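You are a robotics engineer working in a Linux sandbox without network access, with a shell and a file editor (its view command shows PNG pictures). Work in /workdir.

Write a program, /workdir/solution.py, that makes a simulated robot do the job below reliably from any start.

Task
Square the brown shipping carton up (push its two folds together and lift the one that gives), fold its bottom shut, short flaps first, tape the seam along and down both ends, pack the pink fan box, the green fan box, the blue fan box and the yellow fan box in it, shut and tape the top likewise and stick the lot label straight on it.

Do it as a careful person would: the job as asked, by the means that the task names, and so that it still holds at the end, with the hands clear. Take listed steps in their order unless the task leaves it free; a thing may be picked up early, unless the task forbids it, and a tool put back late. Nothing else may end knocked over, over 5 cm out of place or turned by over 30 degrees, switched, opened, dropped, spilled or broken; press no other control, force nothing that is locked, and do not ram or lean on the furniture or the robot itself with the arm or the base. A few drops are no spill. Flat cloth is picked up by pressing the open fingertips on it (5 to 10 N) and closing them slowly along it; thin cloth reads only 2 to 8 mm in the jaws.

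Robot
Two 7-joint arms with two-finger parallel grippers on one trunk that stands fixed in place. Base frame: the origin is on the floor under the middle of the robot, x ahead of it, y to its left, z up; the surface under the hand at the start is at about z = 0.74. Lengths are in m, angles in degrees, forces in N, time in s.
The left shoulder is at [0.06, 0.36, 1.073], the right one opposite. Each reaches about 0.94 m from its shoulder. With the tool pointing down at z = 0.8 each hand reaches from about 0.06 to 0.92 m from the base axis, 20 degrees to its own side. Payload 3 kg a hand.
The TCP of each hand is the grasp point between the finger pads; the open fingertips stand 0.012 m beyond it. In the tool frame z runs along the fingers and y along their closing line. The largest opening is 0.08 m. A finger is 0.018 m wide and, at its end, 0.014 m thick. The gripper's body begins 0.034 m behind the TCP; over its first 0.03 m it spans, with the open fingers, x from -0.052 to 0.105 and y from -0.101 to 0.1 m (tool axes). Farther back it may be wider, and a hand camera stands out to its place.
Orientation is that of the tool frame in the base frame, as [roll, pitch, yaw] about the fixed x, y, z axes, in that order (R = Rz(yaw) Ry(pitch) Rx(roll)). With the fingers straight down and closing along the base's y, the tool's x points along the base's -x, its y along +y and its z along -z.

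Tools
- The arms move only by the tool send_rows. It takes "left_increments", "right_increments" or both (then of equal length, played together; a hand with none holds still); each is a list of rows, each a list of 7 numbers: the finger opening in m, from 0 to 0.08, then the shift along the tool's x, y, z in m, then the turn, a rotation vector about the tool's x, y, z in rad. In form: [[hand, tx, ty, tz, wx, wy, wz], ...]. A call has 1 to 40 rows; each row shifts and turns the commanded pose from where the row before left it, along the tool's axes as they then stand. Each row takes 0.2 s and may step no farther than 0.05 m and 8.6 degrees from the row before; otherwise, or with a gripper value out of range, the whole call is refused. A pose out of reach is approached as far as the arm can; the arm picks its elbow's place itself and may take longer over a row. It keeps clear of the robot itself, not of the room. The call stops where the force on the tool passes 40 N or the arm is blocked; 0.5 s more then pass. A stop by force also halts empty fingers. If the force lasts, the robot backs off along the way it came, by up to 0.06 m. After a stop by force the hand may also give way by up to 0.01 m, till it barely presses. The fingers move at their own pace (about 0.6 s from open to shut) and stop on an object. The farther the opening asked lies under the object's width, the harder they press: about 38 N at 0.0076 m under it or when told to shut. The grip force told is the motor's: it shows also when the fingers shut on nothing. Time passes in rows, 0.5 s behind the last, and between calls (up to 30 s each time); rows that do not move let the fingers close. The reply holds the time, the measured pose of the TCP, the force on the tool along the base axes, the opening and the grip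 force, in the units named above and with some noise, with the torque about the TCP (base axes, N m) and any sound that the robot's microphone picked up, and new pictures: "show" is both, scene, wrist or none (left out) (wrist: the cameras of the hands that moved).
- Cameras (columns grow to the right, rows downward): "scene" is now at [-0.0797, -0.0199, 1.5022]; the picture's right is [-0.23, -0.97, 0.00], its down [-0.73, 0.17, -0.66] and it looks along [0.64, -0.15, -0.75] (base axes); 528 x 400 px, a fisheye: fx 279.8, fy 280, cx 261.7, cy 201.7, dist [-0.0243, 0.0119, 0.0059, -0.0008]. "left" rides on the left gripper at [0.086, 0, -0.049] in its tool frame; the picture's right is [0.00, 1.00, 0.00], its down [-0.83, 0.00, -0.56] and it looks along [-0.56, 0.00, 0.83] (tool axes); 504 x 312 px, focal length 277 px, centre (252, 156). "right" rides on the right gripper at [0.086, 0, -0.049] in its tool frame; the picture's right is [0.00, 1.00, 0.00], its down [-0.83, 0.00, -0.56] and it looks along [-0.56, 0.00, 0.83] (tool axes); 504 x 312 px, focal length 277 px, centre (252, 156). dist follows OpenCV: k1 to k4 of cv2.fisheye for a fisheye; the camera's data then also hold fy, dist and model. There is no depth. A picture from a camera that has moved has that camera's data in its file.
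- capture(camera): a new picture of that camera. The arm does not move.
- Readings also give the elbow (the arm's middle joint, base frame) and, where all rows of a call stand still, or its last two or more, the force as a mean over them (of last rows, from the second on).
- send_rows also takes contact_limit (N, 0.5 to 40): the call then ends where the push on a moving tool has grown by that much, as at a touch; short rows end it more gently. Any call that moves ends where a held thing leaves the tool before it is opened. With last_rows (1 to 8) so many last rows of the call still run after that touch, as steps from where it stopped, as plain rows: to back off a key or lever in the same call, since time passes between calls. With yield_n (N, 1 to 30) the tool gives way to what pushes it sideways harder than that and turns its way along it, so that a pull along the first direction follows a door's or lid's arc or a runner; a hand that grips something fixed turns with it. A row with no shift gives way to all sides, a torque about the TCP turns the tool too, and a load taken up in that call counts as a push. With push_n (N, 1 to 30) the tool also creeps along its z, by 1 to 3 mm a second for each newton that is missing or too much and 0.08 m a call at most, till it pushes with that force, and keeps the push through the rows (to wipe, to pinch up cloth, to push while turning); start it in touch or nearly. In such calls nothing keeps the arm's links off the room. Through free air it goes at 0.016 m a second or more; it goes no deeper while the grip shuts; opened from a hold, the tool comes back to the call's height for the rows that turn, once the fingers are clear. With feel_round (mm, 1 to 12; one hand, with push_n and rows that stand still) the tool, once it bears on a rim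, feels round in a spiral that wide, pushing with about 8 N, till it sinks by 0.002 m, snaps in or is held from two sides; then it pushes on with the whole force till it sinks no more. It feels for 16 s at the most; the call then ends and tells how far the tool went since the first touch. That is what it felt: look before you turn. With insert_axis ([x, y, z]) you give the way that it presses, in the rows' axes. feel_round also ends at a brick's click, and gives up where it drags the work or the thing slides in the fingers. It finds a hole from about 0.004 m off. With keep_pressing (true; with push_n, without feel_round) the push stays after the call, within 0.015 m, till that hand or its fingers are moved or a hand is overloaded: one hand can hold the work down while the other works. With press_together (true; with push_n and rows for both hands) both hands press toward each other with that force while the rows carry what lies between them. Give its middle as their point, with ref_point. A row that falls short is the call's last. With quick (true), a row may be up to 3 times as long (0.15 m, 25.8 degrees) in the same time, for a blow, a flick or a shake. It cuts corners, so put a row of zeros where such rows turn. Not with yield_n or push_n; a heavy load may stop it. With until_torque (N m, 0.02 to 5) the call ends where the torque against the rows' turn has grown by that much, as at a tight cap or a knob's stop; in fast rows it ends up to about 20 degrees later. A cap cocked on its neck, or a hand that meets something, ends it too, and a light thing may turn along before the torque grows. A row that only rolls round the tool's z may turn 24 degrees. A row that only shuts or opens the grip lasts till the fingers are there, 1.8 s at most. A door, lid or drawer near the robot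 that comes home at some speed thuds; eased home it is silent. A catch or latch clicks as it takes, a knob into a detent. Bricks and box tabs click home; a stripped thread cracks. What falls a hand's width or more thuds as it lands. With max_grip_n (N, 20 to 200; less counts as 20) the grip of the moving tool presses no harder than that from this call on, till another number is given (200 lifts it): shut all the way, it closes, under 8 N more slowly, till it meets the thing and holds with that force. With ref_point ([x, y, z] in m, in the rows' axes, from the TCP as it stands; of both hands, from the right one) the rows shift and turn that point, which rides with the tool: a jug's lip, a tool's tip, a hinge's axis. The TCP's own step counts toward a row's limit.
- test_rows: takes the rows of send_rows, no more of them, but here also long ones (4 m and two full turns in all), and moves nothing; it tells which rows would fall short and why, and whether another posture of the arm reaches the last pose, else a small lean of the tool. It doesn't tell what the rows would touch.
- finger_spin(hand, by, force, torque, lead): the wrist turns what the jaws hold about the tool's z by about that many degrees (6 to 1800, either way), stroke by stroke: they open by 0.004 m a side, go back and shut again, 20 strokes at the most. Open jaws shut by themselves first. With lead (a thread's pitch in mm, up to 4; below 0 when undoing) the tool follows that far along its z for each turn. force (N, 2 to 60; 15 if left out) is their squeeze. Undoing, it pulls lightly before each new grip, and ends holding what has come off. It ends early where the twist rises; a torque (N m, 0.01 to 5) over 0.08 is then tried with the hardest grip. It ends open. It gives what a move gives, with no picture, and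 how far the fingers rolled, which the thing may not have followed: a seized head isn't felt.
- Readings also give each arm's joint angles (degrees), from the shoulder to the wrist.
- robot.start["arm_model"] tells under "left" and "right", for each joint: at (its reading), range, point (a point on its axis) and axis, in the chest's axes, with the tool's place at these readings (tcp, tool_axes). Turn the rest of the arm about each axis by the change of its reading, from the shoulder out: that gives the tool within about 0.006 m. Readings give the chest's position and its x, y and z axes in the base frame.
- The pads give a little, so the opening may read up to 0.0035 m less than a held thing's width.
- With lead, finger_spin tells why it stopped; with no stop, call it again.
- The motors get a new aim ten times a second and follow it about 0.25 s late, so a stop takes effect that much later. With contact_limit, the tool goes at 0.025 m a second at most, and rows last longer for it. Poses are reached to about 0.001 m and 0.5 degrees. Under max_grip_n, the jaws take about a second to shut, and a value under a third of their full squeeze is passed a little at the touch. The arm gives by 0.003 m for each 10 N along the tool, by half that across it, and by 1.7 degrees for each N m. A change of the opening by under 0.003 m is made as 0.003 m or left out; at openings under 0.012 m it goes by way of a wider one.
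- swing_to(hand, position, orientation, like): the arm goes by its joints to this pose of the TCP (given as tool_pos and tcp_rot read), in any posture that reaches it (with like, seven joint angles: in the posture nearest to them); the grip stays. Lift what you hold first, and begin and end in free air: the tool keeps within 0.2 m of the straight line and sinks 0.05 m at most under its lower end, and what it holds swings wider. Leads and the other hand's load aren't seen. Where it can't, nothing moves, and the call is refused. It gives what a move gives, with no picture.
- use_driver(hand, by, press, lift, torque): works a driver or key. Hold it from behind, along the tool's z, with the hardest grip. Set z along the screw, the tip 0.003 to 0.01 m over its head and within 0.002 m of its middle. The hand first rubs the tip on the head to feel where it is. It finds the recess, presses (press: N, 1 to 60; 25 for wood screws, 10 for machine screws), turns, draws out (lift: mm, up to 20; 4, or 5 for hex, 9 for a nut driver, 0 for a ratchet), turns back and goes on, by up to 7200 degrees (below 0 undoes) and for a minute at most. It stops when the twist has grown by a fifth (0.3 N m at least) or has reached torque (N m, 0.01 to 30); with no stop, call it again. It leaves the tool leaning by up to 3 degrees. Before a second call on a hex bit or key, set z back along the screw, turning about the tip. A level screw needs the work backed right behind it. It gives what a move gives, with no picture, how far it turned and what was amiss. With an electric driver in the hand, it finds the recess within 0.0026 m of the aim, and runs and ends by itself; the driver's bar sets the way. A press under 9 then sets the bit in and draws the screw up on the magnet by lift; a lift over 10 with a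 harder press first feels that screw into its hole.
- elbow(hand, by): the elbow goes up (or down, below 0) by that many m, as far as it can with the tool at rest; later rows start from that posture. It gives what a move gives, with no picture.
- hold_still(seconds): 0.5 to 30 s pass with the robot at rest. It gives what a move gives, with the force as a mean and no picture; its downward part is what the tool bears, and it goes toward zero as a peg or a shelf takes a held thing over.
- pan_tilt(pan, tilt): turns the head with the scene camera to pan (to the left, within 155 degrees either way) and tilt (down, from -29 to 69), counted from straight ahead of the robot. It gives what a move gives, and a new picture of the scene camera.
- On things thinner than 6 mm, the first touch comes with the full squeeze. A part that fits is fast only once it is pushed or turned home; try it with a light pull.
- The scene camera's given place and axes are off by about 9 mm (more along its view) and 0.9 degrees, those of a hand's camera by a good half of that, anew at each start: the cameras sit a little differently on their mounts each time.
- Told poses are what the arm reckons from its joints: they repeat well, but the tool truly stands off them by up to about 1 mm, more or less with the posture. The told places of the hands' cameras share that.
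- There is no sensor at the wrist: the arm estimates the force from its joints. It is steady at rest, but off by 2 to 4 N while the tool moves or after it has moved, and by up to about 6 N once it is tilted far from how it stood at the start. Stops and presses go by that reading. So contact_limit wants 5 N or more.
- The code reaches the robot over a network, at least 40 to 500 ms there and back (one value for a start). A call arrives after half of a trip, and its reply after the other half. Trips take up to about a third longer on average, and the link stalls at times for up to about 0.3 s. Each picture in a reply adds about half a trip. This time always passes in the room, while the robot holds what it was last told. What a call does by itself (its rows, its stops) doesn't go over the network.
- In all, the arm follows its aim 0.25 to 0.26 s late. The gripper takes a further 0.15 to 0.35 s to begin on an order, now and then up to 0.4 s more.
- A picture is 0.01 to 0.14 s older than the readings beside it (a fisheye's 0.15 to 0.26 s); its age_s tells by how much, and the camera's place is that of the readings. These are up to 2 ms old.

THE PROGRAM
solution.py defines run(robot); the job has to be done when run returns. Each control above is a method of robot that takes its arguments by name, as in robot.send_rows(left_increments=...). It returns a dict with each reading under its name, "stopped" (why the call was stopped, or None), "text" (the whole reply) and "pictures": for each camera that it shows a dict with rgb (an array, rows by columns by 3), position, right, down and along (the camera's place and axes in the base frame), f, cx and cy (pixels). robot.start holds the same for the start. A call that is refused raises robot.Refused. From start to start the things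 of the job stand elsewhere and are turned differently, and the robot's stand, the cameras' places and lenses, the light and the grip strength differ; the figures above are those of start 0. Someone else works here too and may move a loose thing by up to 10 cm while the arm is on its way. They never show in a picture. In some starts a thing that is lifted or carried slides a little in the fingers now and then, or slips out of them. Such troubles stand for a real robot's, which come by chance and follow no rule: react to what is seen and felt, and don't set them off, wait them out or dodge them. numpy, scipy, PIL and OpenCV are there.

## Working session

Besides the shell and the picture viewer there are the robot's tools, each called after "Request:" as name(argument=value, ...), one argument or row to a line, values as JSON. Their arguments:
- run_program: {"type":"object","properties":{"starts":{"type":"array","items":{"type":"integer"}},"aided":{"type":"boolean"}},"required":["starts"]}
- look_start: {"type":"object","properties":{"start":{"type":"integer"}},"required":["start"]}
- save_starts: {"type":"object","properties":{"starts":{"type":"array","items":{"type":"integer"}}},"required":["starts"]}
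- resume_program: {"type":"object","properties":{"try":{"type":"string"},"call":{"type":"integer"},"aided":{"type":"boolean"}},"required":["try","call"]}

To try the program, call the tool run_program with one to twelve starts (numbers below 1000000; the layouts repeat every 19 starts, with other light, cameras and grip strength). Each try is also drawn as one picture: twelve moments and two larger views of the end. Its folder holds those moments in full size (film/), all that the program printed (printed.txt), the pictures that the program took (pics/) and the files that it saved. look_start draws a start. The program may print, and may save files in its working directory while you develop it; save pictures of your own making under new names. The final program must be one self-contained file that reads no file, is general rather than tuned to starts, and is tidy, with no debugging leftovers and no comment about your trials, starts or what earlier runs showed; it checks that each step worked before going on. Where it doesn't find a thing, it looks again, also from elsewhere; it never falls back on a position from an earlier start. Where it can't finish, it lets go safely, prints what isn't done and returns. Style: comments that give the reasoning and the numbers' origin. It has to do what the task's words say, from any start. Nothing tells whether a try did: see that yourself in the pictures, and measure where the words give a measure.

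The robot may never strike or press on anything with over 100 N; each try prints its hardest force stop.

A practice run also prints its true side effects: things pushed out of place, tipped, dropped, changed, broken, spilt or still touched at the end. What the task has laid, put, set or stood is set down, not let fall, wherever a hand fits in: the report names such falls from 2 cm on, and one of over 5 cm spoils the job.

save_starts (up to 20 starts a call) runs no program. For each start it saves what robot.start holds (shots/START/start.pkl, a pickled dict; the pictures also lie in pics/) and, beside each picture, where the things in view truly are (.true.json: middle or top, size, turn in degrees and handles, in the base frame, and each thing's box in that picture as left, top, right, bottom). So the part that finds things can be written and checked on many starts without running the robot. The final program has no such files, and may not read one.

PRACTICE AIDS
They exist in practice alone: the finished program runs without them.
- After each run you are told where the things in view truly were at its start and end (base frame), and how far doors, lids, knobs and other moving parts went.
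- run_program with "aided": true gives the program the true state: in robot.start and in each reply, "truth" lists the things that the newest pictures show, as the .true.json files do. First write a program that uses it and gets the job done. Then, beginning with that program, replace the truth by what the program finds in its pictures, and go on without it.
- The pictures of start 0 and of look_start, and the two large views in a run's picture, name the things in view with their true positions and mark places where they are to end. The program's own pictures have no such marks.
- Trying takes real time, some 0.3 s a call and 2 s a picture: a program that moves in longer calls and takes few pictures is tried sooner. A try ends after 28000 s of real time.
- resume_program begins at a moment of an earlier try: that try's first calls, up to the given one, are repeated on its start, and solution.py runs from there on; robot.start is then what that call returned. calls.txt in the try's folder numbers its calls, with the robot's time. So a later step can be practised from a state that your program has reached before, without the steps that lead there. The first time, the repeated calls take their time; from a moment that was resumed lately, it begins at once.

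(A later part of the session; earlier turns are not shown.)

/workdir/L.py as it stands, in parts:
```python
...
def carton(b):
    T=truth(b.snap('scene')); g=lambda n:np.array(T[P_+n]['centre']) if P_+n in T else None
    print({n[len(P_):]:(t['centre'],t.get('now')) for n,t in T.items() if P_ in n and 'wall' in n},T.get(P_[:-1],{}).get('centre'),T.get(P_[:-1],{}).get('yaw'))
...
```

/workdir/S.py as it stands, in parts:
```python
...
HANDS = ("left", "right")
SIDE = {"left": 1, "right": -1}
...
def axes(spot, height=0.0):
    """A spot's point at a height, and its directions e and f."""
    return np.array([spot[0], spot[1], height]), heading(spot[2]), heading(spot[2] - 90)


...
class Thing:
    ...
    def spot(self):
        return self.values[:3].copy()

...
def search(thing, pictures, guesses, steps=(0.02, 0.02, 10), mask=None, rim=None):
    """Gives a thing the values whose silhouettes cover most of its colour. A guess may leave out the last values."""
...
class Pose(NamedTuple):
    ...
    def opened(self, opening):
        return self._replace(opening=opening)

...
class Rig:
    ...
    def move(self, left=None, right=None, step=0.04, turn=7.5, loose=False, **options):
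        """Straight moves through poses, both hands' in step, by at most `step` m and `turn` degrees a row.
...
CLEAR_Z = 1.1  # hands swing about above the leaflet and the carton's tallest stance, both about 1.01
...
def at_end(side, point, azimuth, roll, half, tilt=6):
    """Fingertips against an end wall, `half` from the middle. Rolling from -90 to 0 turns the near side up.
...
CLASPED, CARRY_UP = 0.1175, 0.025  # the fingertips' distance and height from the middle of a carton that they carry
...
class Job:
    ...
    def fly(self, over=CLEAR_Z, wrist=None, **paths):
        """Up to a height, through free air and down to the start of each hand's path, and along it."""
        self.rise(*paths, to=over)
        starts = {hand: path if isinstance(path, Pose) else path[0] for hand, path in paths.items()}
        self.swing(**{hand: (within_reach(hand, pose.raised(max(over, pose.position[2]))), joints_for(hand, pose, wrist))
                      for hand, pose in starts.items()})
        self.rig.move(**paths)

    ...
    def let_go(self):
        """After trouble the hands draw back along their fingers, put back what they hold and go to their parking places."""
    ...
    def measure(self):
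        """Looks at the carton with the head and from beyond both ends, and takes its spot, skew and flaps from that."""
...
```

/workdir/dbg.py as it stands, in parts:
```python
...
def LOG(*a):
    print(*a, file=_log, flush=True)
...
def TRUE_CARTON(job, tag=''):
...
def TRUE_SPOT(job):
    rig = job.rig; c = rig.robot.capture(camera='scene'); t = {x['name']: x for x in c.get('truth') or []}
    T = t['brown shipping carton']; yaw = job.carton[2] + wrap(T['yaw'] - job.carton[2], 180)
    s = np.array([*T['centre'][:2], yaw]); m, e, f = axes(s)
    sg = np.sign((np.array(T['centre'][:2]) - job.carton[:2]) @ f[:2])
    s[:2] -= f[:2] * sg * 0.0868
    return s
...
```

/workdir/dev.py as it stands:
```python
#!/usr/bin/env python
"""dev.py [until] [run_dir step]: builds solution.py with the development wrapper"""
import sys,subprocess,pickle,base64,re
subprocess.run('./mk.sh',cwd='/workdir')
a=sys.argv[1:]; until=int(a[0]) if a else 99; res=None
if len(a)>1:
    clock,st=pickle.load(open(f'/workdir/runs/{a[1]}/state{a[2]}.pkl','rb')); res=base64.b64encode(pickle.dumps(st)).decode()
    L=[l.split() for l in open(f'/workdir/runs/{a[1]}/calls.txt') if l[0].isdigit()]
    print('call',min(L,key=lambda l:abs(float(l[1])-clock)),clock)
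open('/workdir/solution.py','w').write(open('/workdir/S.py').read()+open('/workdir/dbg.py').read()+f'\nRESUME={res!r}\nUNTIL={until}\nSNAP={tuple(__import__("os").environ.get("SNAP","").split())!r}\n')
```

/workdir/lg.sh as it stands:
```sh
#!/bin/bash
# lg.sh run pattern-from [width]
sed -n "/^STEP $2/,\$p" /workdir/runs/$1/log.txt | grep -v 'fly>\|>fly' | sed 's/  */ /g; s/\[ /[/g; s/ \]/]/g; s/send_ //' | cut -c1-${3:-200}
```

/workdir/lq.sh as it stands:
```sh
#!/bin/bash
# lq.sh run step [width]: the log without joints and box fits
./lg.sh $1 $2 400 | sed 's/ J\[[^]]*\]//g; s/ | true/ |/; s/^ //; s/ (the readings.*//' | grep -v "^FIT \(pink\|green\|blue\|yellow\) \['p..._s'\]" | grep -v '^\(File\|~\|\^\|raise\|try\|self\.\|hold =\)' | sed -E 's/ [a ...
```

Request:
resume_program(
  try="132_start135",
  call=623,
  aided=true,
)

```text
start 135: the program ran to its end; ended at 1620 s after 73 calls; force stops 0; side effects: none; picture: runs/133_start135/film.png
truly, at the start (base frame, m): brown shipping carton middle [0.7, -0.261, 0.742], turned -89.0 degrees; pink fan box middle [0.568, -0.053, 0.759], turned 172.0 degrees; brown shipping carton inside top [0.655, -0.262, 0.828], turned -89.0 degrees; green fan box middle [0.562, 0.035, 0.759], turned -10.0 degrees; blue fan box middle [0.627, 0.206, 0.759], turned -40.0 degrees; yellow fan box middle [0.84, 0.186, 0.759], turned -49.0 degrees; lot label middle [0.775, 0.002, 0.815], turned -65.0 degrees; brown shipping carton left bottom flap middle [0.609, -0.228, 0.749], turned to 0.0 degrees (shut 90.0, open 0.0); brown shipping carton front bottom flap middle [0.606, -0.263, 0.742], turned to 0.0 degrees (shut 90.0, open 0.0); brown shipping carton left wall middle [0.699, -0.226,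 0.749], turned to 2.0 degrees (shut 90.0, open 0.0); brown shipping carton back bottom flap middle [0.61, -0.433, 0.752], turned to 0.0 degrees (shut 90.0, open 0.0); brown shipping carton left top flap middle [0.789, -0.224, 0.749], turned to 0.0 degrees (shut 90.0, open 0.0); brown shipping carton back wall middle [0.704, -0.431, 0.752], turned to 178.0 degrees (shut 90.0, open 0.0); brown shipping carton front top flap middle [0.794, -0.259, 0.742], turned to 0.0 degrees (shut 90.0, open 0.0); label feeder middle [0.799, 0.013, 0.777], turned -65.0 degrees
truly, at the end (base frame, m): brown shipping carton middle [0.657, -0.32, 0.792], turned -95.0 degrees; lot label middle [0.526, -0.316, 0.845], turned 176.0 degrees; brown shipping carton right top flap middle [0.563, -0.393, 0.839], turned to 89.9 degrees (shut 90.0, open 0.0); brown shipping carton right wall middle [0.56, -0.436, 0.792], turned to 88.3 degrees (shut 90.0, open 0.0); brown shipping carton back top flap middle [0.527, -0.314, 0.843], turned to 90.2 degrees (shut 90.0, open 0.0)
truly, parts that move: brown shipping carton left bottom flap turns from 90 (shut) to 0 (open) degrees: 0 at the start, 0 to 149.2 on the way, 89.7 at the end; brown shipping carton front bottom flap turns from 90 (shut) to 0 (open) degrees: 0 at the start, 0 to 90.3 on the way, 90 at the end; brown shipping carton left wall turns from 90 (shut) to 0 (open) degrees: 2 at the start, 2 to 135 on the way, 88.3 at the end; brown shipping carton back bottom flap turns from 90 (shut) to 0 (open) degrees: 0 at the start, 0 to 90.3 on the way, 90 at the end; brown shipping carton left top flap turns from 90 (shut) to 0 (open) degrees: 0 at the start, -0.1 to 95.4 on the way, 89.9 at the end; brown shipping carton back wall turns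 from 90 (shut) to 0 (open) degrees: 178 at the start, 45 to 178 on the way, 91.7 at the end; brown shipping carton front top flap turns from 90 (shut) to 0 (open) degrees: 0 at the start, 0 to 90.3 on the way, 90.2 at the end; brown shipping carton back top flap turns from 90 (shut) to 0 (open) degrees: 0 at the start, -0.2 to 90.3 on the way, 90.2 at the end
all steps done 1619.9
```

```bash
cd /workdir && ./lq.sh 133_start135 15 | cut -c1-200 | head -18
```

```text
STEP 15 stick the label on 1442.4 cpu 1 carton [0.5741 -0.1835 87.6316] work [0.578 -0.18 90.]
FIT white ['p000_l', 'p001_s'] [0.7741 0.0012 24.6441] m1.00 n92 | [0.775, 0.002, 0.815] -65.0 0 
1457.0 glide:1649 L [0.628 -0.065 1.1] F[2 3 0] o0.080 
FIT card ['p002_s'] [0.5742 -0.1837 87.6994 -0.6303 87.0003 88.5551 84.4358 89.9919] m0.99 n268 | [0.662, -0.185, 0.792] -92.0 90 bbf=90.0 btf=90.3 bw=91.7 fbf=90.0 ftf=90.3 lbf=89.7 ltf=90.0 lw=88.3
1473.4 clasp:1983 L [0.577 -0.037 0.823] F[2 1 1] o0.021 R [0.568 -0.328 0.822] F[0 1 0] o0.020 
1475.6 clasp:1985 L [0.579 -0.045 0.822] F[2 20 0] o0.021 R [0.57 -0.321 0.823] F[-1 -19 2] o0.020 
1476.6 carry_carton:2024 L [0.579 -0.045 0.822] F[2 20 0] o0.021 R [0.57 -0.321 0.823] F[-1 -19 2] o0.020 
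1482.0 carry_carton:2024 L [0.6 -0.181 0.821] F[2 23 0] o0.021 R [0.588 -0.457 0.822] F[-1 -15 0] o0.020 
1483.0 carry_carton:2024 L [0.6 -0.181 0.821] F[2 23 0] o0.021 R [0.588 -0.457 0.822] F[-1 -16 0] o0.020 
1484.8 unclasp:1990 L [0.595 -0.175 0.822] F[2 0 0] o0.021 R [0.588 -0.463 0.822] F[1 2 0] o0.020 
1486.8 unclasp:1991 L [0.597 -0.145 1.005] F[4 0 -1] o0.021 R [0.587 -0.493 1.004] F[1 1 1] o0.020 
1489.0 unclasp:1992 L [0.599 -0.105 1.106] F[2 2 -1] o0.021 R [0.586 -0.534 1.105] F[0 2 0] o0.020 
FIT card ['p003_s', 'p004_l', 'p005_r'] [0.5701 -0.3188 85.8614 -0.4891 86.0954 91.981 84.3112 178.6664] m0.87 n692 | [0.658, -0.322, 0.792] -94.0 90 bbf=90.0 btf=90.2 bw=91.7 fbf=90.0 ftf=90.2 lbf=89
FIT white ['p006_l', 'p007_s'] [0.7741 0.0012 24.6326] m1.00 n91 | [0.775, 0.002, 0.815] -65.0 0 
1515.6 glide:1649 L [0.628 -0.066 1.1] F[3 2 -1] o0.080 
FIT white ['p008_l', 'p009_s'] [0.7751 0.0019 24.9861] m0.98 n49 | [0.775, 0.002, 0.815] -65.0 0 
1532.2 peel_label:2452 L [0.728 -0.018 0.827] F[1 3 0] o0.040 
1534.6 peel_label:2453 L [0.73 -0.018 0.836] F[2 8 13] o0.000 G38 
```

```bash
cd /workdir && cat > k110.py <<'E'
import glob,re,numpy as np,math
def nums(s): return [float(x) for x in re.findall(r'-?\d+\.?\d*(?:e-?\d+)?',s)]
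for f in sorted(glob.glob('runs/1[0-3][0-9]_*/log.txt')):
    step=None; last=None; hands=[]; 
    for l in open(f):
        if l.startswith('STEP'): step=int(l.split()[1])
        if l.startswith('FIT card'):
            v=nums(re.search(r"\] \[([^\]]*)\]",l)[1])[:3]
            if hands and last and len(hands)>=3:
                L,R=hands[-1]; g=(np.array(L)+np.array(R))[:2]/2
                a=math.radians(last[2]); e=np.array([math.cos(a),math.sin(a)]); ff=np.array([math.sin(a),-math.cos(a)])
                w=g-last[:2]; d=np.array(v[:2])-last[:2]
                if abs(w@ff)>0.012: print(f[5:-8],'step',step,'want e %.3f f %.3f'%(w@e,w@ff),'got e %.3f f %.3f'%(d@e,d@ff),'turn %.0f'%(v[2]-last[2]))
            hands=[]; last=v
        if '>carry_carton' in l and 'send_' in l:
            m=re.findall(r'[LR] \[([^\]]*)\]',l)
            if len(m)==2: hands.append([nums(x) for x in m])
E
python k110.py | sort -k3,3n | awk '{print}' | tail -70
```

```text
118_start41 step 0 want e 0.141 f -0.014 got e 0.143 f -0.010 turn 2
125_start63 step 5 want e 0.067 f 0.027 got e 0.068 f 0.026 turn 2
125_start63 step 5 want e 0.143 f -0.014 got e 0.143 f -0.014 turn 2
125_start64 step 5 want e -0.086 f -0.016 got e -0.088 f -0.015 turn 0
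127_start50 step 5 want e 0.061 f -0.020 got e 0.060 f -0.019 turn 2
128_start110 step 14 want e 0.076 f 0.022 got e 0.077 f 0.022 turn 0
128_start42 step 14 want e 0.038 f -0.019 got e 0.039 f -0.021 turn -1
128_start42 step 14 want e 0.041 f -0.012 got e 0.040 f -0.014 turn -1
128_start42 step 14 want e 0.079 f -0.020 got e 0.052 f -0.007 turn -4
132_start133 step 14 want e 0.104 f 0.025 got e 0.103 f -0.002 turn -2
128_start103 step 15 want e 0.246 f -0.086 got e 0.242 f -0.076 turn -8
128_start105 step 15 want e -0.063 f 0.050 got e -0.063 f 0.048 turn 0
128_start110 step 15 want e -0.406 f 0.167 got e -0.408 f 0.143 turn -9
128_start110 step 15 want e 0.338 f -0.134 got e 0.337 f -0.135 turn 0
128_start110 step 15 want e 0.384 f -0.202 got e 0.383 f -0.204 turn -0
128_start111 step 15 want e -0.036 f 0.025 got e -0.037 f 0.023 turn -1
128_start113 step 15 want e -0.054 f 0.026 got e -0.054 f 0.024 turn -1
128_start88 step 15 want e -0.088 f 0.024 got e -0.088 f 0.018 turn -2
128_start95 step 15 want e 0.227 f -0.082 got e 0.227 f -0.083 turn -0
128_start96 step 15 want e -0.157 f 0.030 got e -0.157 f 0.025 turn -1
128_start97 step 15 want e 0.001 f -0.033 got e 0.001 f -0.032 turn 0
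128_start97 step 15 want e 0.001 f -0.039 got e 0.002 f -0.008 turn -0
128_start97 step 15 want e 0.339 f -0.030 got e 0.331 f -0.014 turn -9
131_start102 step 15 want e 0.034 f -0.019 got e 0.034 f -0.003 turn -2
131_start102 step 15 want e 0.056 f -0.048 got e 0.056 f -0.003 turn -2
131_start102 step 15 want e 0.214 f -0.122 got e 0.213 f -0.033 turn -3
131_start115 step 15 want e -0.169 f 0.043 got e -0.169 f 0.002 turn -2
131_start116 step 15 want e 0.495 f -0.039 got e 0.495 f -0.002 turn -3
131_start122 step 15 want e 0.252 f -0.082 got e 0.248 f -0.001 turn -4
132_start133 step 15 want e 0.019 f 0.014 got e 0.017 f -0.000 turn -1
132_start133 step 15 want e 0.109 f -0.045 got e 0.108 f -0.002 turn -2
132_start134 step 15 want e -0.158 f 0.020 got e -0.153 f -0.002 turn -17
132_start135 step 15 want e -0.000 f 0.019 got e -0.001 f -0.000 turn -1
132_start135 step 15 want e -0.000 f 0.019 got e -0.002 f -0.000 turn -1
132_start135 step 15 want e -0.000 f 0.020 got e -0.001 f -0.000 turn -1
132_start135 step 15 want e -0.000 f 0.020 got e -0.002 f -0.000 turn -0
132_start135 step 15 want e -0.000 f 0.020 got e -0.002 f -0.000 turn -1
132_start135 step 15 want e -0.001 f 0.019 got e -0.002 f -0.000 turn -0
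132_start135 step 15 want e -0.001 f 0.019 got e -0.002 f -0.000 turn -0
132_start135 step 15 want e -0.001 f 0.019 got e -0.002 f -0.001 turn -0
132_start135 step 15 want e -0.001 f 0.019 got e -0.002 f -0.001 turn -1
132_start135 step 15 want e -0.001 f 0.020 got e -0.002 f -0.000 turn -0
132_start135 step 15 want e -0.001 f 0.020 got e -0.002 f 0.000 turn -0
132_start135 step 15 want e -0.001 f 0.020 got e -0.002 f 0.000 turn -1
132_start135 step 15 want e -0.001 f 0.021 got e -0.002 f -0.000 turn -0
132_start135 step 15 want e -0.001 f 0.021 got e -0.002 f -0.000 turn -0
132_start135 step 15 want e -0.001 f 0.021 got e -0.002 f -0.000 turn -1
132_start135 step 15 want e -0.001 f 0.021 got e -0.002 f -0.001 turn -1
132_start135 step 15 want e -0.001 f 0.022 got e -0.002 f -0.000 turn -0
132_start135 step 15 want e -0.001 f 0.022 got e -0.002 f -0.000 turn -0
132_start135 step 15 want e -0.001 f 0.022 got e -0.002 f -0.000 turn -1
132_start135 step 15 want e -0.001 f 0.023 got e -0.002 f -0.000 turn -0
132_start135 step 15 want e -0.002 f 0.019 got e -0.003 f -0.000 turn -0
132_start135 step 15 want e -0.002 f 0.021 got e -0.003 f 0.001 turn -1
132_start135 step 15 want e -0.003 f 0.023 got e -0.003 f 0.000 turn -1
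132_start135 step 15 want e -0.135 f 0.024 got e -0.136 f 0.001 turn -2
132_start140 step 15 want e 0.033 f -0.015 got e 0.033 f -0.001 turn -1
132_start140 step 15 want e 0.055 f -0.047 got e 0.055 f -0.002 turn -1
132_start140 step 15 want e 0.216 f -0.113 got e 0.215 f -0.023 turn -3
132_start143 step 15 want e -0.116 f 0.022 got e -0.115 f 0.003 turn -2
132_start148 step 15 want e -0.140 f 0.015 got e -0.140 f 0.002 turn -2
132_start149 step 15 want e -0.082 f 0.019 got e -0.081 f 0.001 turn -2
133_start135 step 15 want e -0.134 f 0.025 got e -0.135 f 0.001 turn -2
```

```bash
cd /workdir && awk '/^STEP 15/{f=1} f' runs/128_start105/log.txt | grep "carry_carton" | cut -c1-230 | head -7; echo; awk '/^STEP 15/{f=1} f' runs/131_start115/log.txt | grep "carry_carton" | cut -c1-230 | head -7; ls runs/128_start105 | head -30 | tr '\n' ' '; ls runs/128_start105/*.py runs/12[89]* -d | tail -5
```

```text
  1479.1 send_ carry_carton>clasp:1962 L [ 0.576 -0.064  0.824] F[0 0 0] o0.020 J[  7  47  24 102  72  52  24] R [ 0.469 -0.336  0.822] F[-1  2 -2] o0.020 J[-24  20   6 148  87  63  14]   
  1481.0 send_ carry_carton>clasp:1964 L [ 0.575 -0.071  0.823] F[3 9 0] o0.020 J[  7  48  24 102  72  50  24] R [ 0.473 -0.328  0.822] F[ -5 -11  -4] o0.020 J[-24  20   7 147  88  62  14]   
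  1482.8 send_ peel_label>carry_carton:1999 L [ 0.573 -0.071  0.852] F[ 3  6 -2] o0.020 J[  7  44  24 104  72  51  26] R [ 0.473 -0.326  0.851] F[-3 -6 -5] o0.020 J[-23  14   7 150  87  63  18]   
  1485.9 send_ peel_label>carry_carton:1999 L [ 0.593 -0.151  0.852] F[2 8 0] o0.020 J[15 52 25 89 69 48 34] R [ 0.494 -0.404  0.852] F[-5 -5 -3] o0.020 J[-28  19   2 141  76  68  22]   
  1489.1 send_ peel_label>carry_carton:1999 L [ 0.594 -0.15   0.824] F[3 9 0] o0.020 J[15 55 25 88 70 47 32] R [ 0.494 -0.407  0.823] F[-5 -9 -4] o0.020 J[-28  24   2 139  77  67  19]   
  1490.9 send_ carry_carton>unclasp:1969 L [ 0.595 -0.143  0.824] F[0 1 2] o0.020 J[14 55 24 88 69 48 31] R [ 0.49  -0.414  0.822] F[-2  2 -3] o0.020 J[-29  24   1 139  76  68  18]   
  1493.8 send_ carry_carton>unclasp:1970 L [ 0.606 -0.116  1.007] F[ 1 -2  1] o0.020 J[ 9 34 25 96 66 55 45] R [ 0.48  -0.442  1.005] F[-2  0 -2] o0.020 J[-31  -4  -3 144  65  78  40]   

  1236.8 send_ carry_carton>clasp:1939 L [ 0.509 -0.022  0.824] F[-2  1  1] o0.019 J[ 21  33   6 122  97  56  11] R [ 0.445 -0.304  0.822] F[0 4 2] o0.020 J[-26  19  10 149  81  63  14]   
  1238.4 send_ carry_carton>clasp:1941 L [ 0.509 -0.028  0.823] F[-1 13  1] o0.019 J[ 22  34   7 121  98  55  11] R [ 0.448 -0.299  0.822] F[-2 -9  2] o0.020 J[-25  20  11 149  82  62  14]   
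  1239.2 send_ peel_label>carry_carton:1977 L [ 0.509 -0.028  0.823] F[-1 12  1] o0.019 J[ 22  34   7 121  98  55  11] R [ 0.448 -0.299  0.822] F[-2 -9  2] o0.020 J[-25  20  11 149  82  62  14]   
  1245.8 send_ peel_label>carry_carton:1977 L [ 0.514 -0.203  0.823] F[ 0 14  1] o0.019 J[ 33  47  13  98 101  42  20] R [ 0.451 -0.473  0.822] F[-4 -6  4] o0.020 J[-38  26   0 135  59  74  18]   
  1246.6 send_ peel_label>carry_carton:1977 L [ 0.515 -0.204  0.824] F[ 0 14  0] o0.019 J[ 33  47  13  98 101  42  20] R [ 0.451 -0.473  0.822] F[-3 -6  3] o0.020 J[-38  26   0 135  59  74  18]   
  1248.0 send_ carry_carton>unclasp:1946 L [ 0.513 -0.199  0.825] F[-2  0  1] o0.019 J[ 33  46  13  99 101  42  20] R [ 0.448 -0.482  0.822] F[-3  4  2] o0.020 J[-38  27  -1 134  58  75  18]   
  1249.8 send_ carry_carton>unclasp:1947 L [ 0.52  -0.169  1.008] F[-3  1  1] o0.019 J[ 29  23  14 109  90  44  39] R [ 0.442 -0.511  1.005] F[0 3 2] o0.020 J[-40   3  -5 135  51  91  35]   
calls.txt film film.png log.txt p000_scene.pkl p001_left.pkl p002_left.pkl p003_left.pkl p004_right.pkl p005_right.pkl p006_right.pkl p007_scene.pkl p008_left.pkl p009_scene.pkl p010_left.pkl p011_scene.pkl p012_scene.pkl p013_left.pkl p014_scene.pkl p015_left.pkl p016_scene.pkl p017_scene.pkl p018_scene.pkl p019_scene.pkl p020_left.pkl p021_right.pkl p022_scene.pkl p023_scene.pkl p024_scene.pkl p025_left.pkl runs/128_start88
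runs/128_start95
runs/128_start96
runs/128_start97
runs/129_start100
```

```bash
cd /workdir && cat ex.py && cat > x82.py <<'E'
def exp(job):
    rig = job.rig
    job.measure()
    sgn = 1
    for opening, dz, up, extra in ((0.02, 0, 0, 0), (0.075, 0, 0, 0), (0.075, 0, 0, 0.004), (0.02, -0.035, 0, 0), (0.02, -0.015, 0.015, 0), (0.075, -0.015, 0.015, 0)):
        job.carton = TRUE_SPOT(job); s0 = job.carton.copy(); h = job.stance.height + CARRY_UP + dz; f = axes(s0)[2]
        def P(spot, z, half): return {hand: at_end(side, axes(spot, z)[0], spot[2], 0, half, 25).opened(opening) for hand, side in SIDE.items()}
        job.fly(**{hand: [P(s0, CLEAR_Z, 0.19)[hand], P(s0, 1.0, 0.15)[hand], P(s0, h, 0.14)[hand]] for hand in HANDS})
        rig.move(**P(s0, h, 0.131), step=0.005); rig.move(**P(s0, h, CLASPED - extra), step=0.003)
        rig.move(**P(s0, h + up, CLASPED - extra), step=0.008)
        TRUE_CARTON(job, 'up')
        goal = s0 + np.append(f[:2] * 0.03 * sgn, 0)
        rig.move(**P(goal, h + up, CLASPED - extra), step=0.006)
        TRUE_CARTON(job, 'there')
        rig.move(**P(goal, h, CLASPED - extra), step=0.003)
        rig.move(**P(goal, h, 0.14), step=0.004)
        s1 = TRUE_SPOT(job); got = (s1 - s0)[:2] @ f[:2]
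        LOG('RESULT', opening, dz, up, extra, 'want', 0.03 * sgn, 'got', round(got, 4))
        if abs(got) > 0.012: sgn = -sgn
        rig.move(**P(goal, 1.0, 0.16))
E
./ex.py x82.py 132_start135 15
```

```text
#!/usr/bin/env python
"""ex.py file [run_dir step]: solution.py = S + dbg + an experiment (defines exp(job))"""
import sys,subprocess
subprocess.run(['./dev.py','99',*sys.argv[2:]],cwd='/workdir')
s=open('/workdir/solution.py').read()
s=s.replace("    for i, (name, step) in enumerate(steps):\n        if i < first","    LOG('STEP 0'); return exp(job)\n    for i, (name, step) in enumerate(steps):\n        if i < first")
open('/workdir/solution.py','w').write(s+'\n'+open(sys.argv[1]).read())
call ['623', '1442.4', 's', 'send_rows'] 1442.4
```

Request:
resume_program(
  try="132_start135",
  call=623,
  aided=true,
)

```text
start 135: the program ran to its end; ended at 1597 s after 95 calls; force stops 0; side effects: none; picture: runs/134_start135/film.png
truly, at the start (base frame, m): brown shipping carton middle [0.7, -0.261, 0.742], turned -89.0 degrees; pink fan box middle [0.568, -0.053, 0.759], turned 172.0 degrees; brown shipping carton inside top [0.655, -0.262, 0.828], turned -89.0 degrees; green fan box middle [0.562, 0.035, 0.759], turned -10.0 degrees; blue fan box middle [0.627, 0.206, 0.759], turned -40.0 degrees; yellow fan box middle [0.84, 0.186, 0.759], turned -49.0 degrees; lot label middle [0.775, 0.002, 0.815], turned -65.0 degrees; brown shipping carton left bottom flap middle [0.609, -0.228, 0.749], turned to 0.0 degrees (shut 90.0, open 0.0); brown shipping carton front bottom flap middle [0.606, -0.263, 0.742], turned to 0.0 degrees (shut 90.0, open 0.0); brown shipping carton left wall middle [0.699, -0.226, 0.749], turned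 to 2.0 degrees (shut 90.0, open 0.0); brown shipping carton back bottom flap middle [0.61, -0.433, 0.752], turned to 0.0 degrees (shut 90.0, open 0.0); brown shipping carton left top flap middle [0.789, -0.224, 0.749], turned to 0.0 degrees (shut 90.0, open 0.0); brown shipping carton back wall middle [0.704, -0.431, 0.752], turned to 178.0 degrees (shut 90.0, open 0.0); brown shipping carton front top flap middle [0.794, -0.259, 0.742], turned to 0.0 degrees (shut 90.0, open 0.0); label feeder middle [0.799, 0.013, 0.777], turned -65.0 degrees
truly, at the end (base frame, m): brown shipping carton middle [0.657, -0.177, 0.792], turned -98.0 degrees; lot label middle [0.775, 0.002, 0.815], turned -65.0 degrees; brown shipping carton left top flap middle [0.584, -0.089, 0.839], turned to 89.9 degrees (shut 90.0, open 0.0); brown shipping carton right top flap middle [0.558, -0.244, 0.839], turned to 89.9 degrees (shut 90.0, open 0.0); brown shipping carton left wall middle [0.589, -0.046, 0.792], turned to 88.3 degrees (shut 90.0, open 0.0); brown shipping carton right wall middle [0.553, -0.287, 0.792], turned to 88.3 degrees (shut 90.0, open 0.0); brown shipping carton front top flap middle [0.615, -0.17, 0.843], turned to 90.1 degrees (shut 90.0, open 0.0); brown shipping carton back top flap middle [0.528, -0.162, 0.843], turned to 90.1 degrees (shut 90.0, open 0.0); label feeder middle [0.799, 0.013, 0.777], turned -65.0 degrees; brown shipping carton back wall middle [0.485, -0.156, 0.792], turned to 91.7 degrees (shut 90.0, open 0.0); red tape gun middle [0.684, -0.676, 0.769], turned 18.0 degrees; leaflet middle [0.987, -0.402, 0.873], turned -90.0 degrees
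truly, parts that move: brown shipping carton left bottom flap turns from 90 (shut) to 0 (open) degrees: 0 at the start, 0 to 0 on the way, 0 at the end; brown shipping carton front bottom flap turns from 90 (shut) to 0 (open) degrees: 0 at the start, 0 to 0 on the way, 0 at the end; brown shipping carton left wall turns from 90 (shut) to 0 (open) degrees: 2 at the start, 2 to 88.3 on the way, 88.3 at the end; brown shipping carton back bottom flap turns from 90 (shut) to 0 (open) degrees: 0 at the start, 0 to 0 on the way, 0 at the end; brown shipping carton left top flap turns from 90 (shut) to 0 (open) degrees: 0 at the start, 0 to 90 on the way, 89.9 at the end; brown shipping carton back wall turns from 90 (shut) to 0 (open) degrees: 178 at the start, 91.7 to 178 on the way, 91.7 at the end; brown shipping carton front top flap turns from 90 (shut) to 0 (open) degrees: 0 at the start, 0 to 90.3 on the way, 90.1 at the end; brown shipping carton right top flap turns from 90 (shut) to 0 (open) degrees: 90 at the start, 89.9 to 90 on the way, 89.9 at the end
```

```bash
cd /workdir && grep "RESULT\|CARTON\|TROUBLE\|Error" runs/134_start135/log.txt | cut -c1-120
```

```text
     CARTON up along 0.0020 across -0.0011 z 0.792 yaw -1.0 tilt 90 btf=90.3 ftf=90.3
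     CARTON there along 0.0020 across -0.0011 z 0.792 yaw -1.0 tilt 90 btf=90.3 ftf=90.3
RESULT 0.02 0 0 0 want 0.03 got -0.0011
     CARTON up along 0.0009 across -0.0020 z 0.792 yaw -1.0 tilt 90 btf=90.2 ftf=90.2
     CARTON there along 0.0009 across -0.0020 z 0.792 yaw -1.0 tilt 90 btf=90.2 ftf=90.2
RESULT 0.075 0 0 0 want 0.03 got -0.002
     CARTON up along 0.0009 across -0.0011 z 0.792 yaw -2.0 tilt 90 btf=90.2 ftf=90.2
     CARTON there along 0.0009 across -0.0011 z 0.792 yaw -2.0 tilt 90 btf=90.2 ftf=90.2
RESULT 0.075 0 0 0.004 want 0.03 got -0.001
     CARTON up along 0.0010 across -0.0001 z 0.792 yaw 0.0 tilt 90 btf=90.2 ftf=90.2
     CARTON there along 0.0010 across -0.0001 z 0.792 yaw 0.0 tilt 90 btf=90.2 ftf=90.2
RESULT 0.02 -0.035 0 0 want 0.03 got -0.0001
     CARTON up along 0.0020 across -0.0002 z 0.792 yaw -1.0 tilt 90 btf=90.2 ftf=90.2
     CARTON there along 0.0020 across -0.0002 z 0.792 yaw -1.0 tilt 90 btf=90.2 ftf=90.2
RESULT 0.02 -0.015 0.015 0 want 0.03 got -0.0002
     CARTON up along 0.0009 across -0.0011 z 0.792 yaw -1.0 tilt 90 btf=90.1 ftf=90.1
     CARTON there along 0.0009 across -0.0011 z 0.792 yaw -1.0 tilt 90 btf=90.1 ftf=90.1
RESULT 0.075 -0.015 0.015 0 want 0.03 got -0.0011
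```

```bash
cd /workdir; grep -v "^FIT\|fly\|glide" runs/134_start135/log.txt | sed 's/J\[[^]]*\]//g; s/send_ [a-z_>:0-9<]*//' | cut -c1-130 | head -60; grep -h "lot label\|fan box" shots/*/pics/*scene*.true.json 2>/dev/null | head -2 | cut -c1-300
```

```text
STEP 0
  1463.7  L [ 0.581 -0.035  0.822] F[4 1 0] o0.021  R [ 0.57  -0.326  0.823] F[-1  2  1] o0.020    
  1465.6  L [ 0.581 -0.043  0.821] F[ 4 10 -1] o0.021  R [ 0.571 -0.319  0.823] F[  0 -10   0] o0.020    
  1466.6  L [ 0.581 -0.043  0.821] F[ 4 10 -1] o0.021  R [ 0.571 -0.319  0.823] F[  0 -10   0] o0.020    
     CARTON up along 0.0020 across -0.0011 z 0.792 yaw -1.0 tilt 90 btf=90.3 ftf=90.3
  1468.8  L [ 0.611 -0.044  0.821] F[ 1 12  1] o0.021  R [ 0.6   -0.32   0.822] F[-2 -8  2] o0.020    
     CARTON there along 0.0020 across -0.0011 z 0.792 yaw -1.0 tilt 90 btf=90.3 ftf=90.3
  1470.3  L [ 0.612 -0.044  0.821] F[ 1 12  0] o0.021  R [ 0.601 -0.32   0.823] F[  0 -10   1] o0.020    
  1472.3  L [ 0.61  -0.027  0.821] F[4 1 1] o0.021  R [ 0.599 -0.336  0.822] F[1 2 0] o0.020    
RESULT 0.02 0 0 0 want 0.03 got -0.0011
  1474.5  L [ 0.61  -0.008  1.005] F[2 1 0] o0.021  R [ 0.599 -0.357  1.005] F[0 2 1] o0.020    
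  1486.7  L [ 0.581 -0.031  0.822] F[2 1 0] o0.075  R [ 0.568 -0.324  0.822] F[0 2 0] o0.076    
  1488.5  L [ 0.581 -0.04   0.822] F[ 2 10  0] o0.075  R [ 0.568 -0.316  0.822] F[  1 -10   1] o0.076    
  1489.5  L [ 0.581 -0.04   0.822] F[ 2 10  0] o0.075  R [ 0.568 -0.316  0.822] F[  1 -10   1] o0.076    
     CARTON up along 0.0009 across -0.0020 z 0.792 yaw -1.0 tilt 90 btf=90.2 ftf=90.2
  1491.7  L [ 0.611 -0.041  0.822] F[2 9 1] o0.075  R [ 0.598 -0.317  0.823] F[-2 -9  1] o0.076    
     CARTON there along 0.0009 across -0.0020 z 0.792 yaw -1.0 tilt 90 btf=90.2 ftf=90.2
  1493.2  L [ 0.611 -0.041  0.821] F[2 9 1] o0.075  R [ 0.598 -0.317  0.823] F[-1 -9  1] o0.076    
  1495.2  L [ 0.611 -0.024  0.822] F[2 0 1] o0.075  R [ 0.596 -0.334  0.822] F[1 1 0] o0.076    
RESULT 0.075 0 0 0 want 0.03 got -0.002
  1497.6  L [ 0.611 -0.004  1.006] F[1 1 0] o0.075  R [ 0.594 -0.354  1.006] F[0 1 2] o0.076    
  1509.7  L [ 0.58  -0.03   0.822] F[4 1 0] o0.075  R [ 0.561 -0.32   0.822] F[0 2 1] o0.076    
  1511.7  L [ 0.582 -0.038  0.82 ] F[ 3 16  0] o0.075  R [ 0.564 -0.313  0.823] F[ -1 -15   1] o0.076    
  1512.7  L [ 0.582 -0.038  0.82 ] F[ 3 16  0] o0.075  R [ 0.564 -0.313  0.823] F[ -1 -15   1] o0.076    
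     CARTON up along 0.0009 across -0.0011 z 0.792 yaw -2.0 tilt 90 btf=90.2 ftf=90.2
  1515.0  L [ 0.612 -0.04   0.821] F[ 4 18  0] o0.075  R [ 0.593 -0.315  0.822] F[ -2 -15   1] o0.076    
     CARTON there along 0.0009 across -0.0011 z 0.792 yaw -2.0 tilt 90 btf=90.2 ftf=90.2
  1516.5  L [ 0.612 -0.04   0.821] F[ 4 18  0] o0.075  R [ 0.593 -0.315  0.822] F[ -2 -15   1] o0.076    
  1518.7  L [ 0.61  -0.023  0.821] F[ 2 -1  0] o0.075  R [ 0.591 -0.331  0.822] F[-1  3  1] o0.076    
RESULT 0.075 0 0 0.004 want 0.03 got -0.001
  1520.9  L [ 0.613 -0.003  1.005] F[ 3  1 -1] o0.075  R [ 0.59  -0.351  1.005] F[1 3 1] o0.076    
  1536.4  L [ 0.585 -0.028  0.788] F[3 0 0] o0.020  R [ 0.556 -0.316  0.787] F[-1  0  1] o0.020    
  1538.2  L [ 0.586 -0.036  0.787] F[ 3  9 -1] o0.020  R [ 0.558 -0.31   0.787] F[ -1 -11   0] o0.020    
  1539.2  L [ 0.586 -0.036  0.787] F[ 3  9 -1] o0.020  R [ 0.558 -0.31   0.787] F[ -1 -11   0] o0.020    
     CARTON up along 0.0010 across -0.0001 z 0.792 yaw 0.0 tilt 90 btf=90.2 ftf=90.2
  1541.5  L [ 0.616 -0.038  0.787] F[ 3 10  0] o0.020  R [ 0.588 -0.312  0.787] F[ -1 -10   1] o0.020    
     CARTON there along 0.0010 across -0.0001 z 0.792 yaw 0.0 tilt 90 btf=90.2 ftf=90.2
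  1543.0  L [ 0.616 -0.038  0.787] F[ 3 11  0] o0.020  R [ 0.588 -0.312  0.787] F[ -1 -10   1] o0.020    
  1545.0  L [ 0.615 -0.025  0.789] F[ 0 -3  4] o0.020  R [ 0.586 -0.328  0.786] F[1 4 2] o0.020    
RESULT 0.02 -0.035 0 0 want 0.03 got -0.0001
  1547.4  L [ 0.618 -0.002  1.005] F[3 0 0] o0.020  R [ 0.583 -0.349  1.004] F[1 4 0] o0.020    
  1559.4  L [ 0.585 -0.026  0.807] F[3 1 0] o0.020  R [ 0.556 -0.314  0.808] F[0 2 1] o0.020    
  1561.2  L [ 0.586 -0.033  0.807] F[3 9 0] o0.020  R [ 0.558 -0.308  0.808] F[ -1 -10   0] o0.020    
  1562.4  L [ 0.586 -0.033  0.822] F[4 9 1] o0.020  R [ 0.558 -0.308  0.823] F[  1 -10  -1] o0.020    
     CARTON up along 0.0020 across -0.0002 z 0.792 yaw -1.0 tilt 90 btf=90.2 ftf=90.2
  1564.7  L [ 0.616 -0.036  0.822] F[2 9 1] o0.020  R [ 0.588 -0.31   0.824] F[ 0 -6  0] o0.020    
     CARTON there along 0.0020 across -0.0002 z 0.792 yaw -1.0 tilt 90 btf=90.2 ftf=90.2
  1567.0  L [ 0.616 -0.036  0.807] F[3 9 0] o0.020  R [ 0.588 -0.31   0.809] F[-1 -8  3] o0.020    
  1569.0  L [ 0.617 -0.02   0.808] F[3 2 1] o0.020  R [ 0.586 -0.327  0.808] F[0 3 1] o0.020    
RESULT 0.02 -0.015 0.015 0 want 0.03 got -0.0002
  1572.0  L [0.619 0.001 1.006] F[3 1 0] o0.020  R [ 0.584 -0.347  1.006] F[0 1 0] o0.020    
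  1584.8  L [ 0.588 -0.023  0.807] F[2 2 1] o0.075  R [ 0.554 -0.31   0.809] F[0 1 1] o0.075    
  1586.6  L [ 0.588 -0.03   0.807] F[ 5 11  1] o0.075  R [ 0.556 -0.304  0.809] F[-2 -9  1] o0.075    
  1587.8  L [ 0.588 -0.03   0.822] F[ 4 11  1] o0.075  R [ 0.556 -0.304  0.824] F[ -1 -11  -1] o0.075    
     CARTON up along 0.0009 across -0.0011 z 0.792 yaw -1.0 tilt 90 btf=90.1 ftf=90.1
  1590.1  L [ 0.618 -0.033  0.821] F[ 4 11  1] o0.075  R [ 0.585 -0.307  0.824] F[-1 -8  1] o0.075    
     CARTON there along 0.0009 across -0.0011 z 0.792 yaw -1.0 tilt 90 btf=90.1 ftf=90.1
  1592.3  L [ 0.618 -0.033  0.806] F[3 9 2] o0.075  R [ 0.586 -0.307  0.81 ] F[ 0 -9  2] o0.075    
  1594.3  L [ 0.619 -0.016  0.807] F[3 0 2] o0.075  R [ 0.582 -0.324  0.809] F[0 1 1] o0.075    
RESULT 0.075 -0.015 0.015 0 want 0.03 got -0.0011
{"time_s": 0.0, "things": [{"name": "pink fan box", "centre": [0.613, -0.118, 0.759], "size": [0.13, 0.045, 0.038], "yaw": -167.0, "tilt": 0, "foot_top_z": [0.74, 0.778], "box": [233, 178, 259, 212]}, {"name": "brown shipping carton inside", "top": [0.474, -0.298, 0.828], "size": [0.228, 0.158], "ya
{"time_s": 0.0, "things": [{"name": "brown shipping carton", "centre": [0.462, -0.144, 0.742], "size": [0.24, 0.101, 0.004], "yaw": -88.0, "tilt": 0, "foot_top_z": [0.74, 0.743]}, {"name": "pink fan box", "centre": [0.398, 0.064, 0.759], "size": [0.13, 0.045, 0.038], "yaw": 102.0, "tilt": 0, "foot_t
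```

```bash
cd /workdir && cat > x82.py <<'E'
def exp(job):
    rig = job.rig
    job.measure()
    sgn = -1
    for tilt, opening, dz, up, extra, step in ((6, 0.02, 0, 0, 0, 0.006), (12, 0.02, 0, 0, 0, 0.006), (25, 0.02, 0, 0, 0, 0.03), (25, 0.02, 0, 0, 0, 0.001), (45, 0.02, 0, 0, 0, 0.006), (25, 0.02, 0.027, 0, 0, 0.006), (25, 0.02, 0, 0.03, 0, 0.006), (25, 0.0, 0, 0, 0, 0.006)):
        job.carton = TRUE_SPOT(job); s0 = job.carton.copy(); h = job.stance.height + CARRY_UP + dz; f = axes(s0)[2]
        def P(spot, z, half): return {hand: at_end(side, axes(spot, z)[0], spot[2], 0, half, tilt).opened(opening) for hand, side in SIDE.items()}
        try:
            job.fly(**{hand: [P(s0, CLEAR_Z, 0.19)[hand], P(s0, 1.0, 0.15)[hand], P(s0, h, 0.14)[hand]] for hand in HANDS})
            rig.move(**P(s0, h, 0.131), step=0.005); rig.move(**P(s0, h, CLASPED - extra), step=0.003)
            rig.move(**P(s0, h + up, CLASPED - extra), step=0.008)
            if up: TRUE_CARTON(job, 'up')
            goal = s0 + np.append(f[:2] * 0.03 * sgn, 0)
            rig.move(**P(goal, h + up, CLASPED - extra), step=step)
            if up: TRUE_CARTON(job, 'there')
            rig.move(**P(goal, h, CLASPED - extra), step=0.003)
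            rig.move(**P(goal, h, 0.14), step=0.004)
            s1 = TRUE_SPOT(job); got = (s1 - s0)[:2] @ f[:2]
            LOG('RESULT', tilt, opening, dz, up, extra, step, 'want', 0.03 * sgn, 'got', round(got, 4))
            if abs(got) > 0.012: sgn = -sgn
            rig.move(**P(goal, 1.0, 0.16))
        except Trouble as t:
            LOG('RESULT', tilt, t); job.let_go()
E
sed -i 's/sgn = -1/sgn = 1/' x82.py; ./ex.py x82.py 132_start135 15
```

```text
call ['623', '1442.4', 's', 'send_rows'] 1442.4
```

Request:
resume_program(
  try="132_start135",
  call=623,
  aided=true,
)

```text
start 135: the program ran to its end; ended at 1645 s after 111 calls; force stops 0; side effects: none; picture: runs/135_start135/film.png
truly, at the start (base frame, m): brown shipping carton middle [0.7, -0.261, 0.742], turned -89.0 degrees; pink fan box middle [0.568, -0.053, 0.759], turned 172.0 degrees; brown shipping carton inside top [0.655, -0.262, 0.828], turned -89.0 degrees; green fan box middle [0.562, 0.035, 0.759], turned -10.0 degrees; blue fan box middle [0.627, 0.206, 0.759], turned -40.0 degrees; yellow fan box middle [0.84, 0.186, 0.759], turned -49.0 degrees; lot label middle [0.775, 0.002, 0.815], turned -65.0 degrees; brown shipping carton left bottom flap middle [0.609, -0.228, 0.749], turned to 0.0 degrees (shut 90.0, open 0.0); brown shipping carton front bottom flap middle [0.606, -0.263, 0.742], turned to 0.0 degrees (shut 90.0, open 0.0); brown shipping carton left wall middle [0.699, -0.226, 0.749], turned to 2.0 degrees (shut 90.0, open 0.0); brown shipping carton back bottom flap middle [0.61, -0.433, 0.752], turned to 0.0 degrees (shut 90.0, open 0.0); brown shipping carton left top flap middle [0.789, -0.224, 0.749], turned to 0.0 degrees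 (shut 90.0, open 0.0); brown shipping carton back wall middle [0.704, -0.431, 0.752], turned to 178.0 degrees (shut 90.0, open 0.0); brown shipping carton front top flap middle [0.794, -0.259, 0.742], turned to 0.0 degrees (shut 90.0, open 0.0); label feeder middle [0.799, 0.013, 0.777], turned -65.0 degrees
truly, at the end (base frame, m): brown shipping carton middle [0.672, -0.171, 0.792], turned -97.0 degrees; lot label middle [0.775, 0.002, 0.815], turned -65.0 degrees; brown shipping carton right top flap middle [0.575, -0.242, 0.839], turned to 89.8 degrees (shut 90.0, open 0.0); brown shipping carton left top flap middle [0.595, -0.086, 0.839], turned to 89.8 degrees (shut 90.0, open 0.0); brown shipping carton right wall middle [0.571, -0.285, 0.792], turned to 88.3 degrees (shut 90.0, open 0.0); brown shipping carton left wall middle [0.599, -0.043, 0.792], turned to 88.3 degrees (shut 90.0, open 0.0); brown shipping carton back top flap middle [0.542, -0.161, 0.843], turned to 90.1 degrees (shut 90.0, open 0.0); brown shipping carton front top flap middle [0.629, -0.166, 0.843], turned to 90.1 degrees (shut 90.0, open 0.0); brown shipping carton back wall middle [0.499, -0.156, 0.792], turned to 91.7 degrees (shut 90.0, open 0.0); label feeder middle [0.799, 0.013, 0.777], turned -65.0 degrees; red tape gun middle [0.684, -0.676, 0.769], turned 18.0 degrees
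truly, parts that move: brown shipping carton left bottom flap turns from 90 (shut) to 0 (open) degrees: 0 at the start, 0 to 0 on the way, 0 at the end; brown shipping carton front bottom flap turns from 90 (shut) to 0 (open) degrees: 0 at the start, 0 to 0 on the way, 0 at the end; brown shipping carton left wall turns from 90 (shut) to 0 (open) degrees: 2 at the start, 2 to 88.3 on the way, 88.3 at the end; brown shipping carton back bottom flap turns from 90 (shut) to 0 (open) degrees: 0 at the start, 0 to 0 on the way, 0 at the end; brown shipping carton left top flap turns from 90 (shut) to 0 (open) degrees: 0 at the start, 0 to 90 on the way, 89.8 at the end; brown shipping carton back wall turns from 90 (shut) to 0 (open) degrees: 178 at the start, 91.7 to 178 on the way, 91.7 at the end; brown shipping carton front top flap turns from 90 (shut) to 0 (open) degrees: 0 at the start, 0 to 90.3 on the way, 90.1 at the end; brown shipping carton right top flap turns from 90 (shut) to 0 (open) degrees: 90 at the start, 89.8 to 90 on the way, 89.8 at the end
```

```bash
cd /workdir && r=$(ls -dt runs/*_start135 | head -1); echo $r; grep "RESULT\|CARTON\|TROUBLE\|Error" $r/log.txt | cut -c1-160
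```

```text
runs/135_start135
RESULT 6 0.02 0 0 0 0.006 want 0.03 got 0.03
RESULT 12 0.02 0 0 0 0.006 want -0.03 got -0.0292
RESULT 25 0.02 0 0 0 0.03 want 0.03 got -0.001
RESULT 25 0.02 0 0 0 0.001 want 0.03 got -0.0001
RESULT 45 0.02 0 0 0 0.006 want 0.03 got -0.0011
RESULT 25 0.02 0.027 0 0 0.006 want 0.03 got 0.0136
     CARTON up along 0.0007 across -0.0031 z 0.792 yaw -1.0 tilt 90 btf=90.1 ftf=90.1
     CARTON there along 0.0007 across -0.0031 z 0.792 yaw -1.0 tilt 90 btf=90.1 ftf=90.1
RESULT 25 0.02 0 0.03 0 0.006 want -0.03 got -0.0031
RESULT 25 0.0 0 0 0 0.006 want -0.03 got -0.0002
```

```bash
cd /workdir && python - <<'E'
s=open('x82.py').read()
import re
s=re.sub(r'in \(\(6, 0.02.*\):\n','in [(t, 0.02, 0.012, 0, 0, 0.006) for t in (14, 16, 18, 20, 22)]:\n',s,count=1)
open('x82.py','w').write(s)
E
grep -n "for tilt" x82.py; ./ex.py x82.py 132_start135 15
```

```text
5:    for tilt, opening, dz, up, extra, step in [(t, 0.02, 0.012, 0, 0, 0.006) for t in (14, 16, 18, 20, 22)]:
call ['623', '1442.4', 's', 'send_rows'] 1442.4
```

Request:
resume_program(
  try="132_start135",
  call=623,
  aided=true,
)

```text
start 135: the program ran to its end; ended at 1564 s after 70 calls; force stops 0; side effects: none; picture: runs/136_start135/film.png
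truly, at the start (base frame, m): brown shipping carton middle [0.7, -0.261, 0.742], turned -89.0 degrees; pink fan box middle [0.568, -0.053, 0.759], turned 172.0 degrees; brown shipping carton inside top [0.655, -0.262, 0.828], turned -89.0 degrees; green fan box middle [0.562, 0.035, 0.759], turned -10.0 degrees; blue fan box middle [0.627, 0.206, 0.759], turned -40.0 degrees; yellow fan box middle [0.84, 0.186, 0.759], turned -49.0 degrees; lot label middle [0.775, 0.002, 0.815], turned -65.0 degrees; brown shipping carton left bottom flap middle [0.609, -0.228, 0.749], turned to 0.0 degrees (shut 90.0, open 0.0); brown shipping carton front bottom flap middle [0.606, -0.263, 0.742], turned to 0.0 degrees (shut 90.0, open 0.0); brown shipping carton left wall middle [0.699, -0.226, 0.749], turned to 2.0 degrees (shut 90.0, open 0.0); brown shipping carton back bottom flap middle [0.61, -0.433, 0.752], turned to 0.0 degrees (shut 90.0, open 0.0); brown shipping carton left top flap middle [0.789, -0.224, 0.749], turned to 0.0 degrees (shut 90.0, open 0.0); brown shipping carton back wall middle [0.704, -0.431, 0.752], turned to 178.0 degrees (shut 90.0, open 0.0); brown shipping carton front top flap middle [0.794, -0.259, 0.742], turned to 0.0 degrees (shut 90.0, open 0.0); label feeder middle [0.799, 0.013, 0.777], turned -65.0 degrees
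truly, at the end (base frame, m): brown shipping carton middle [0.687, -0.181, 0.792], turned -97.0 degrees; lot label middle [0.775, 0.002, 0.815], turned -65.0 degrees; brown shipping carton right top flap middle [0.59, -0.251, 0.839], turned to 89.9 degrees (shut 90.0, open 0.0); brown shipping carton left top flap middle [0.611, -0.095, 0.839], turned to 89.9 degrees (shut 90.0, open 0.0); brown shipping carton right wall middle [0.586, -0.294, 0.792], turned to 88.3 degrees (shut 90.0, open 0.0); brown shipping carton left wall middle [0.616, -0.052, 0.792], turned to 88.3 degrees (shut 90.0, open 0.0); brown shipping carton back top flap middle [0.557, -0.17, 0.843], turned to 90.2 degrees (shut 90.0, open 0.0); brown shipping carton front top flap middle [0.644, -0.176, 0.843], turned to 90.2 degrees (shut 90.0, open 0.0); brown shipping carton back wall middle [0.514, -0.165, 0.792], turned to 91.7 degrees (shut 90.0, open 0.0); label feeder middle [0.799, 0.013, 0.777], turned -65.0 degrees; red tape gun middle [0.684, -0.676, 0.769], turned 18.0 degrees
truly, parts that move: brown shipping carton left bottom flap turns from 90 (shut) to 0 (open) degrees: 0 at the start, 0 to 0 on the way, 0 at the end; brown shipping carton front bottom flap turns from 90 (shut) to 0 (open) degrees: 0 at the start, 0 to 0 on the way, 0 at the end; brown shipping carton left wall turns from 90 (shut) to 0 (open) degrees: 2 at the start, 2 to 88.3 on the way, 88.3 at the end; brown shipping carton back bottom flap turns from 90 (shut) to 0 (open) degrees: 0 at the start, 0 to 0 on the way, 0 at the end; brown shipping carton left top flap turns from 90 (shut) to 0 (open) degrees: 0 at the start, 0 to 90 on the way, 89.9 at the end; brown shipping carton back wall turns from 90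 (shut) to 0 (open) degrees: 178 at the start, 91.7 to 178 on the way, 91.7 at the end; brown shipping carton front top flap turns from 90 (shut) to 0 (open) degrees: 0 at the start, 0 to 90.3 on the way, 90.2 at the end; brown shipping carton right top flap turns from 90 (shut) to 0 (open) degrees: 90 at the start, 89.9 to 90 on the way, 89.9 at the end
```

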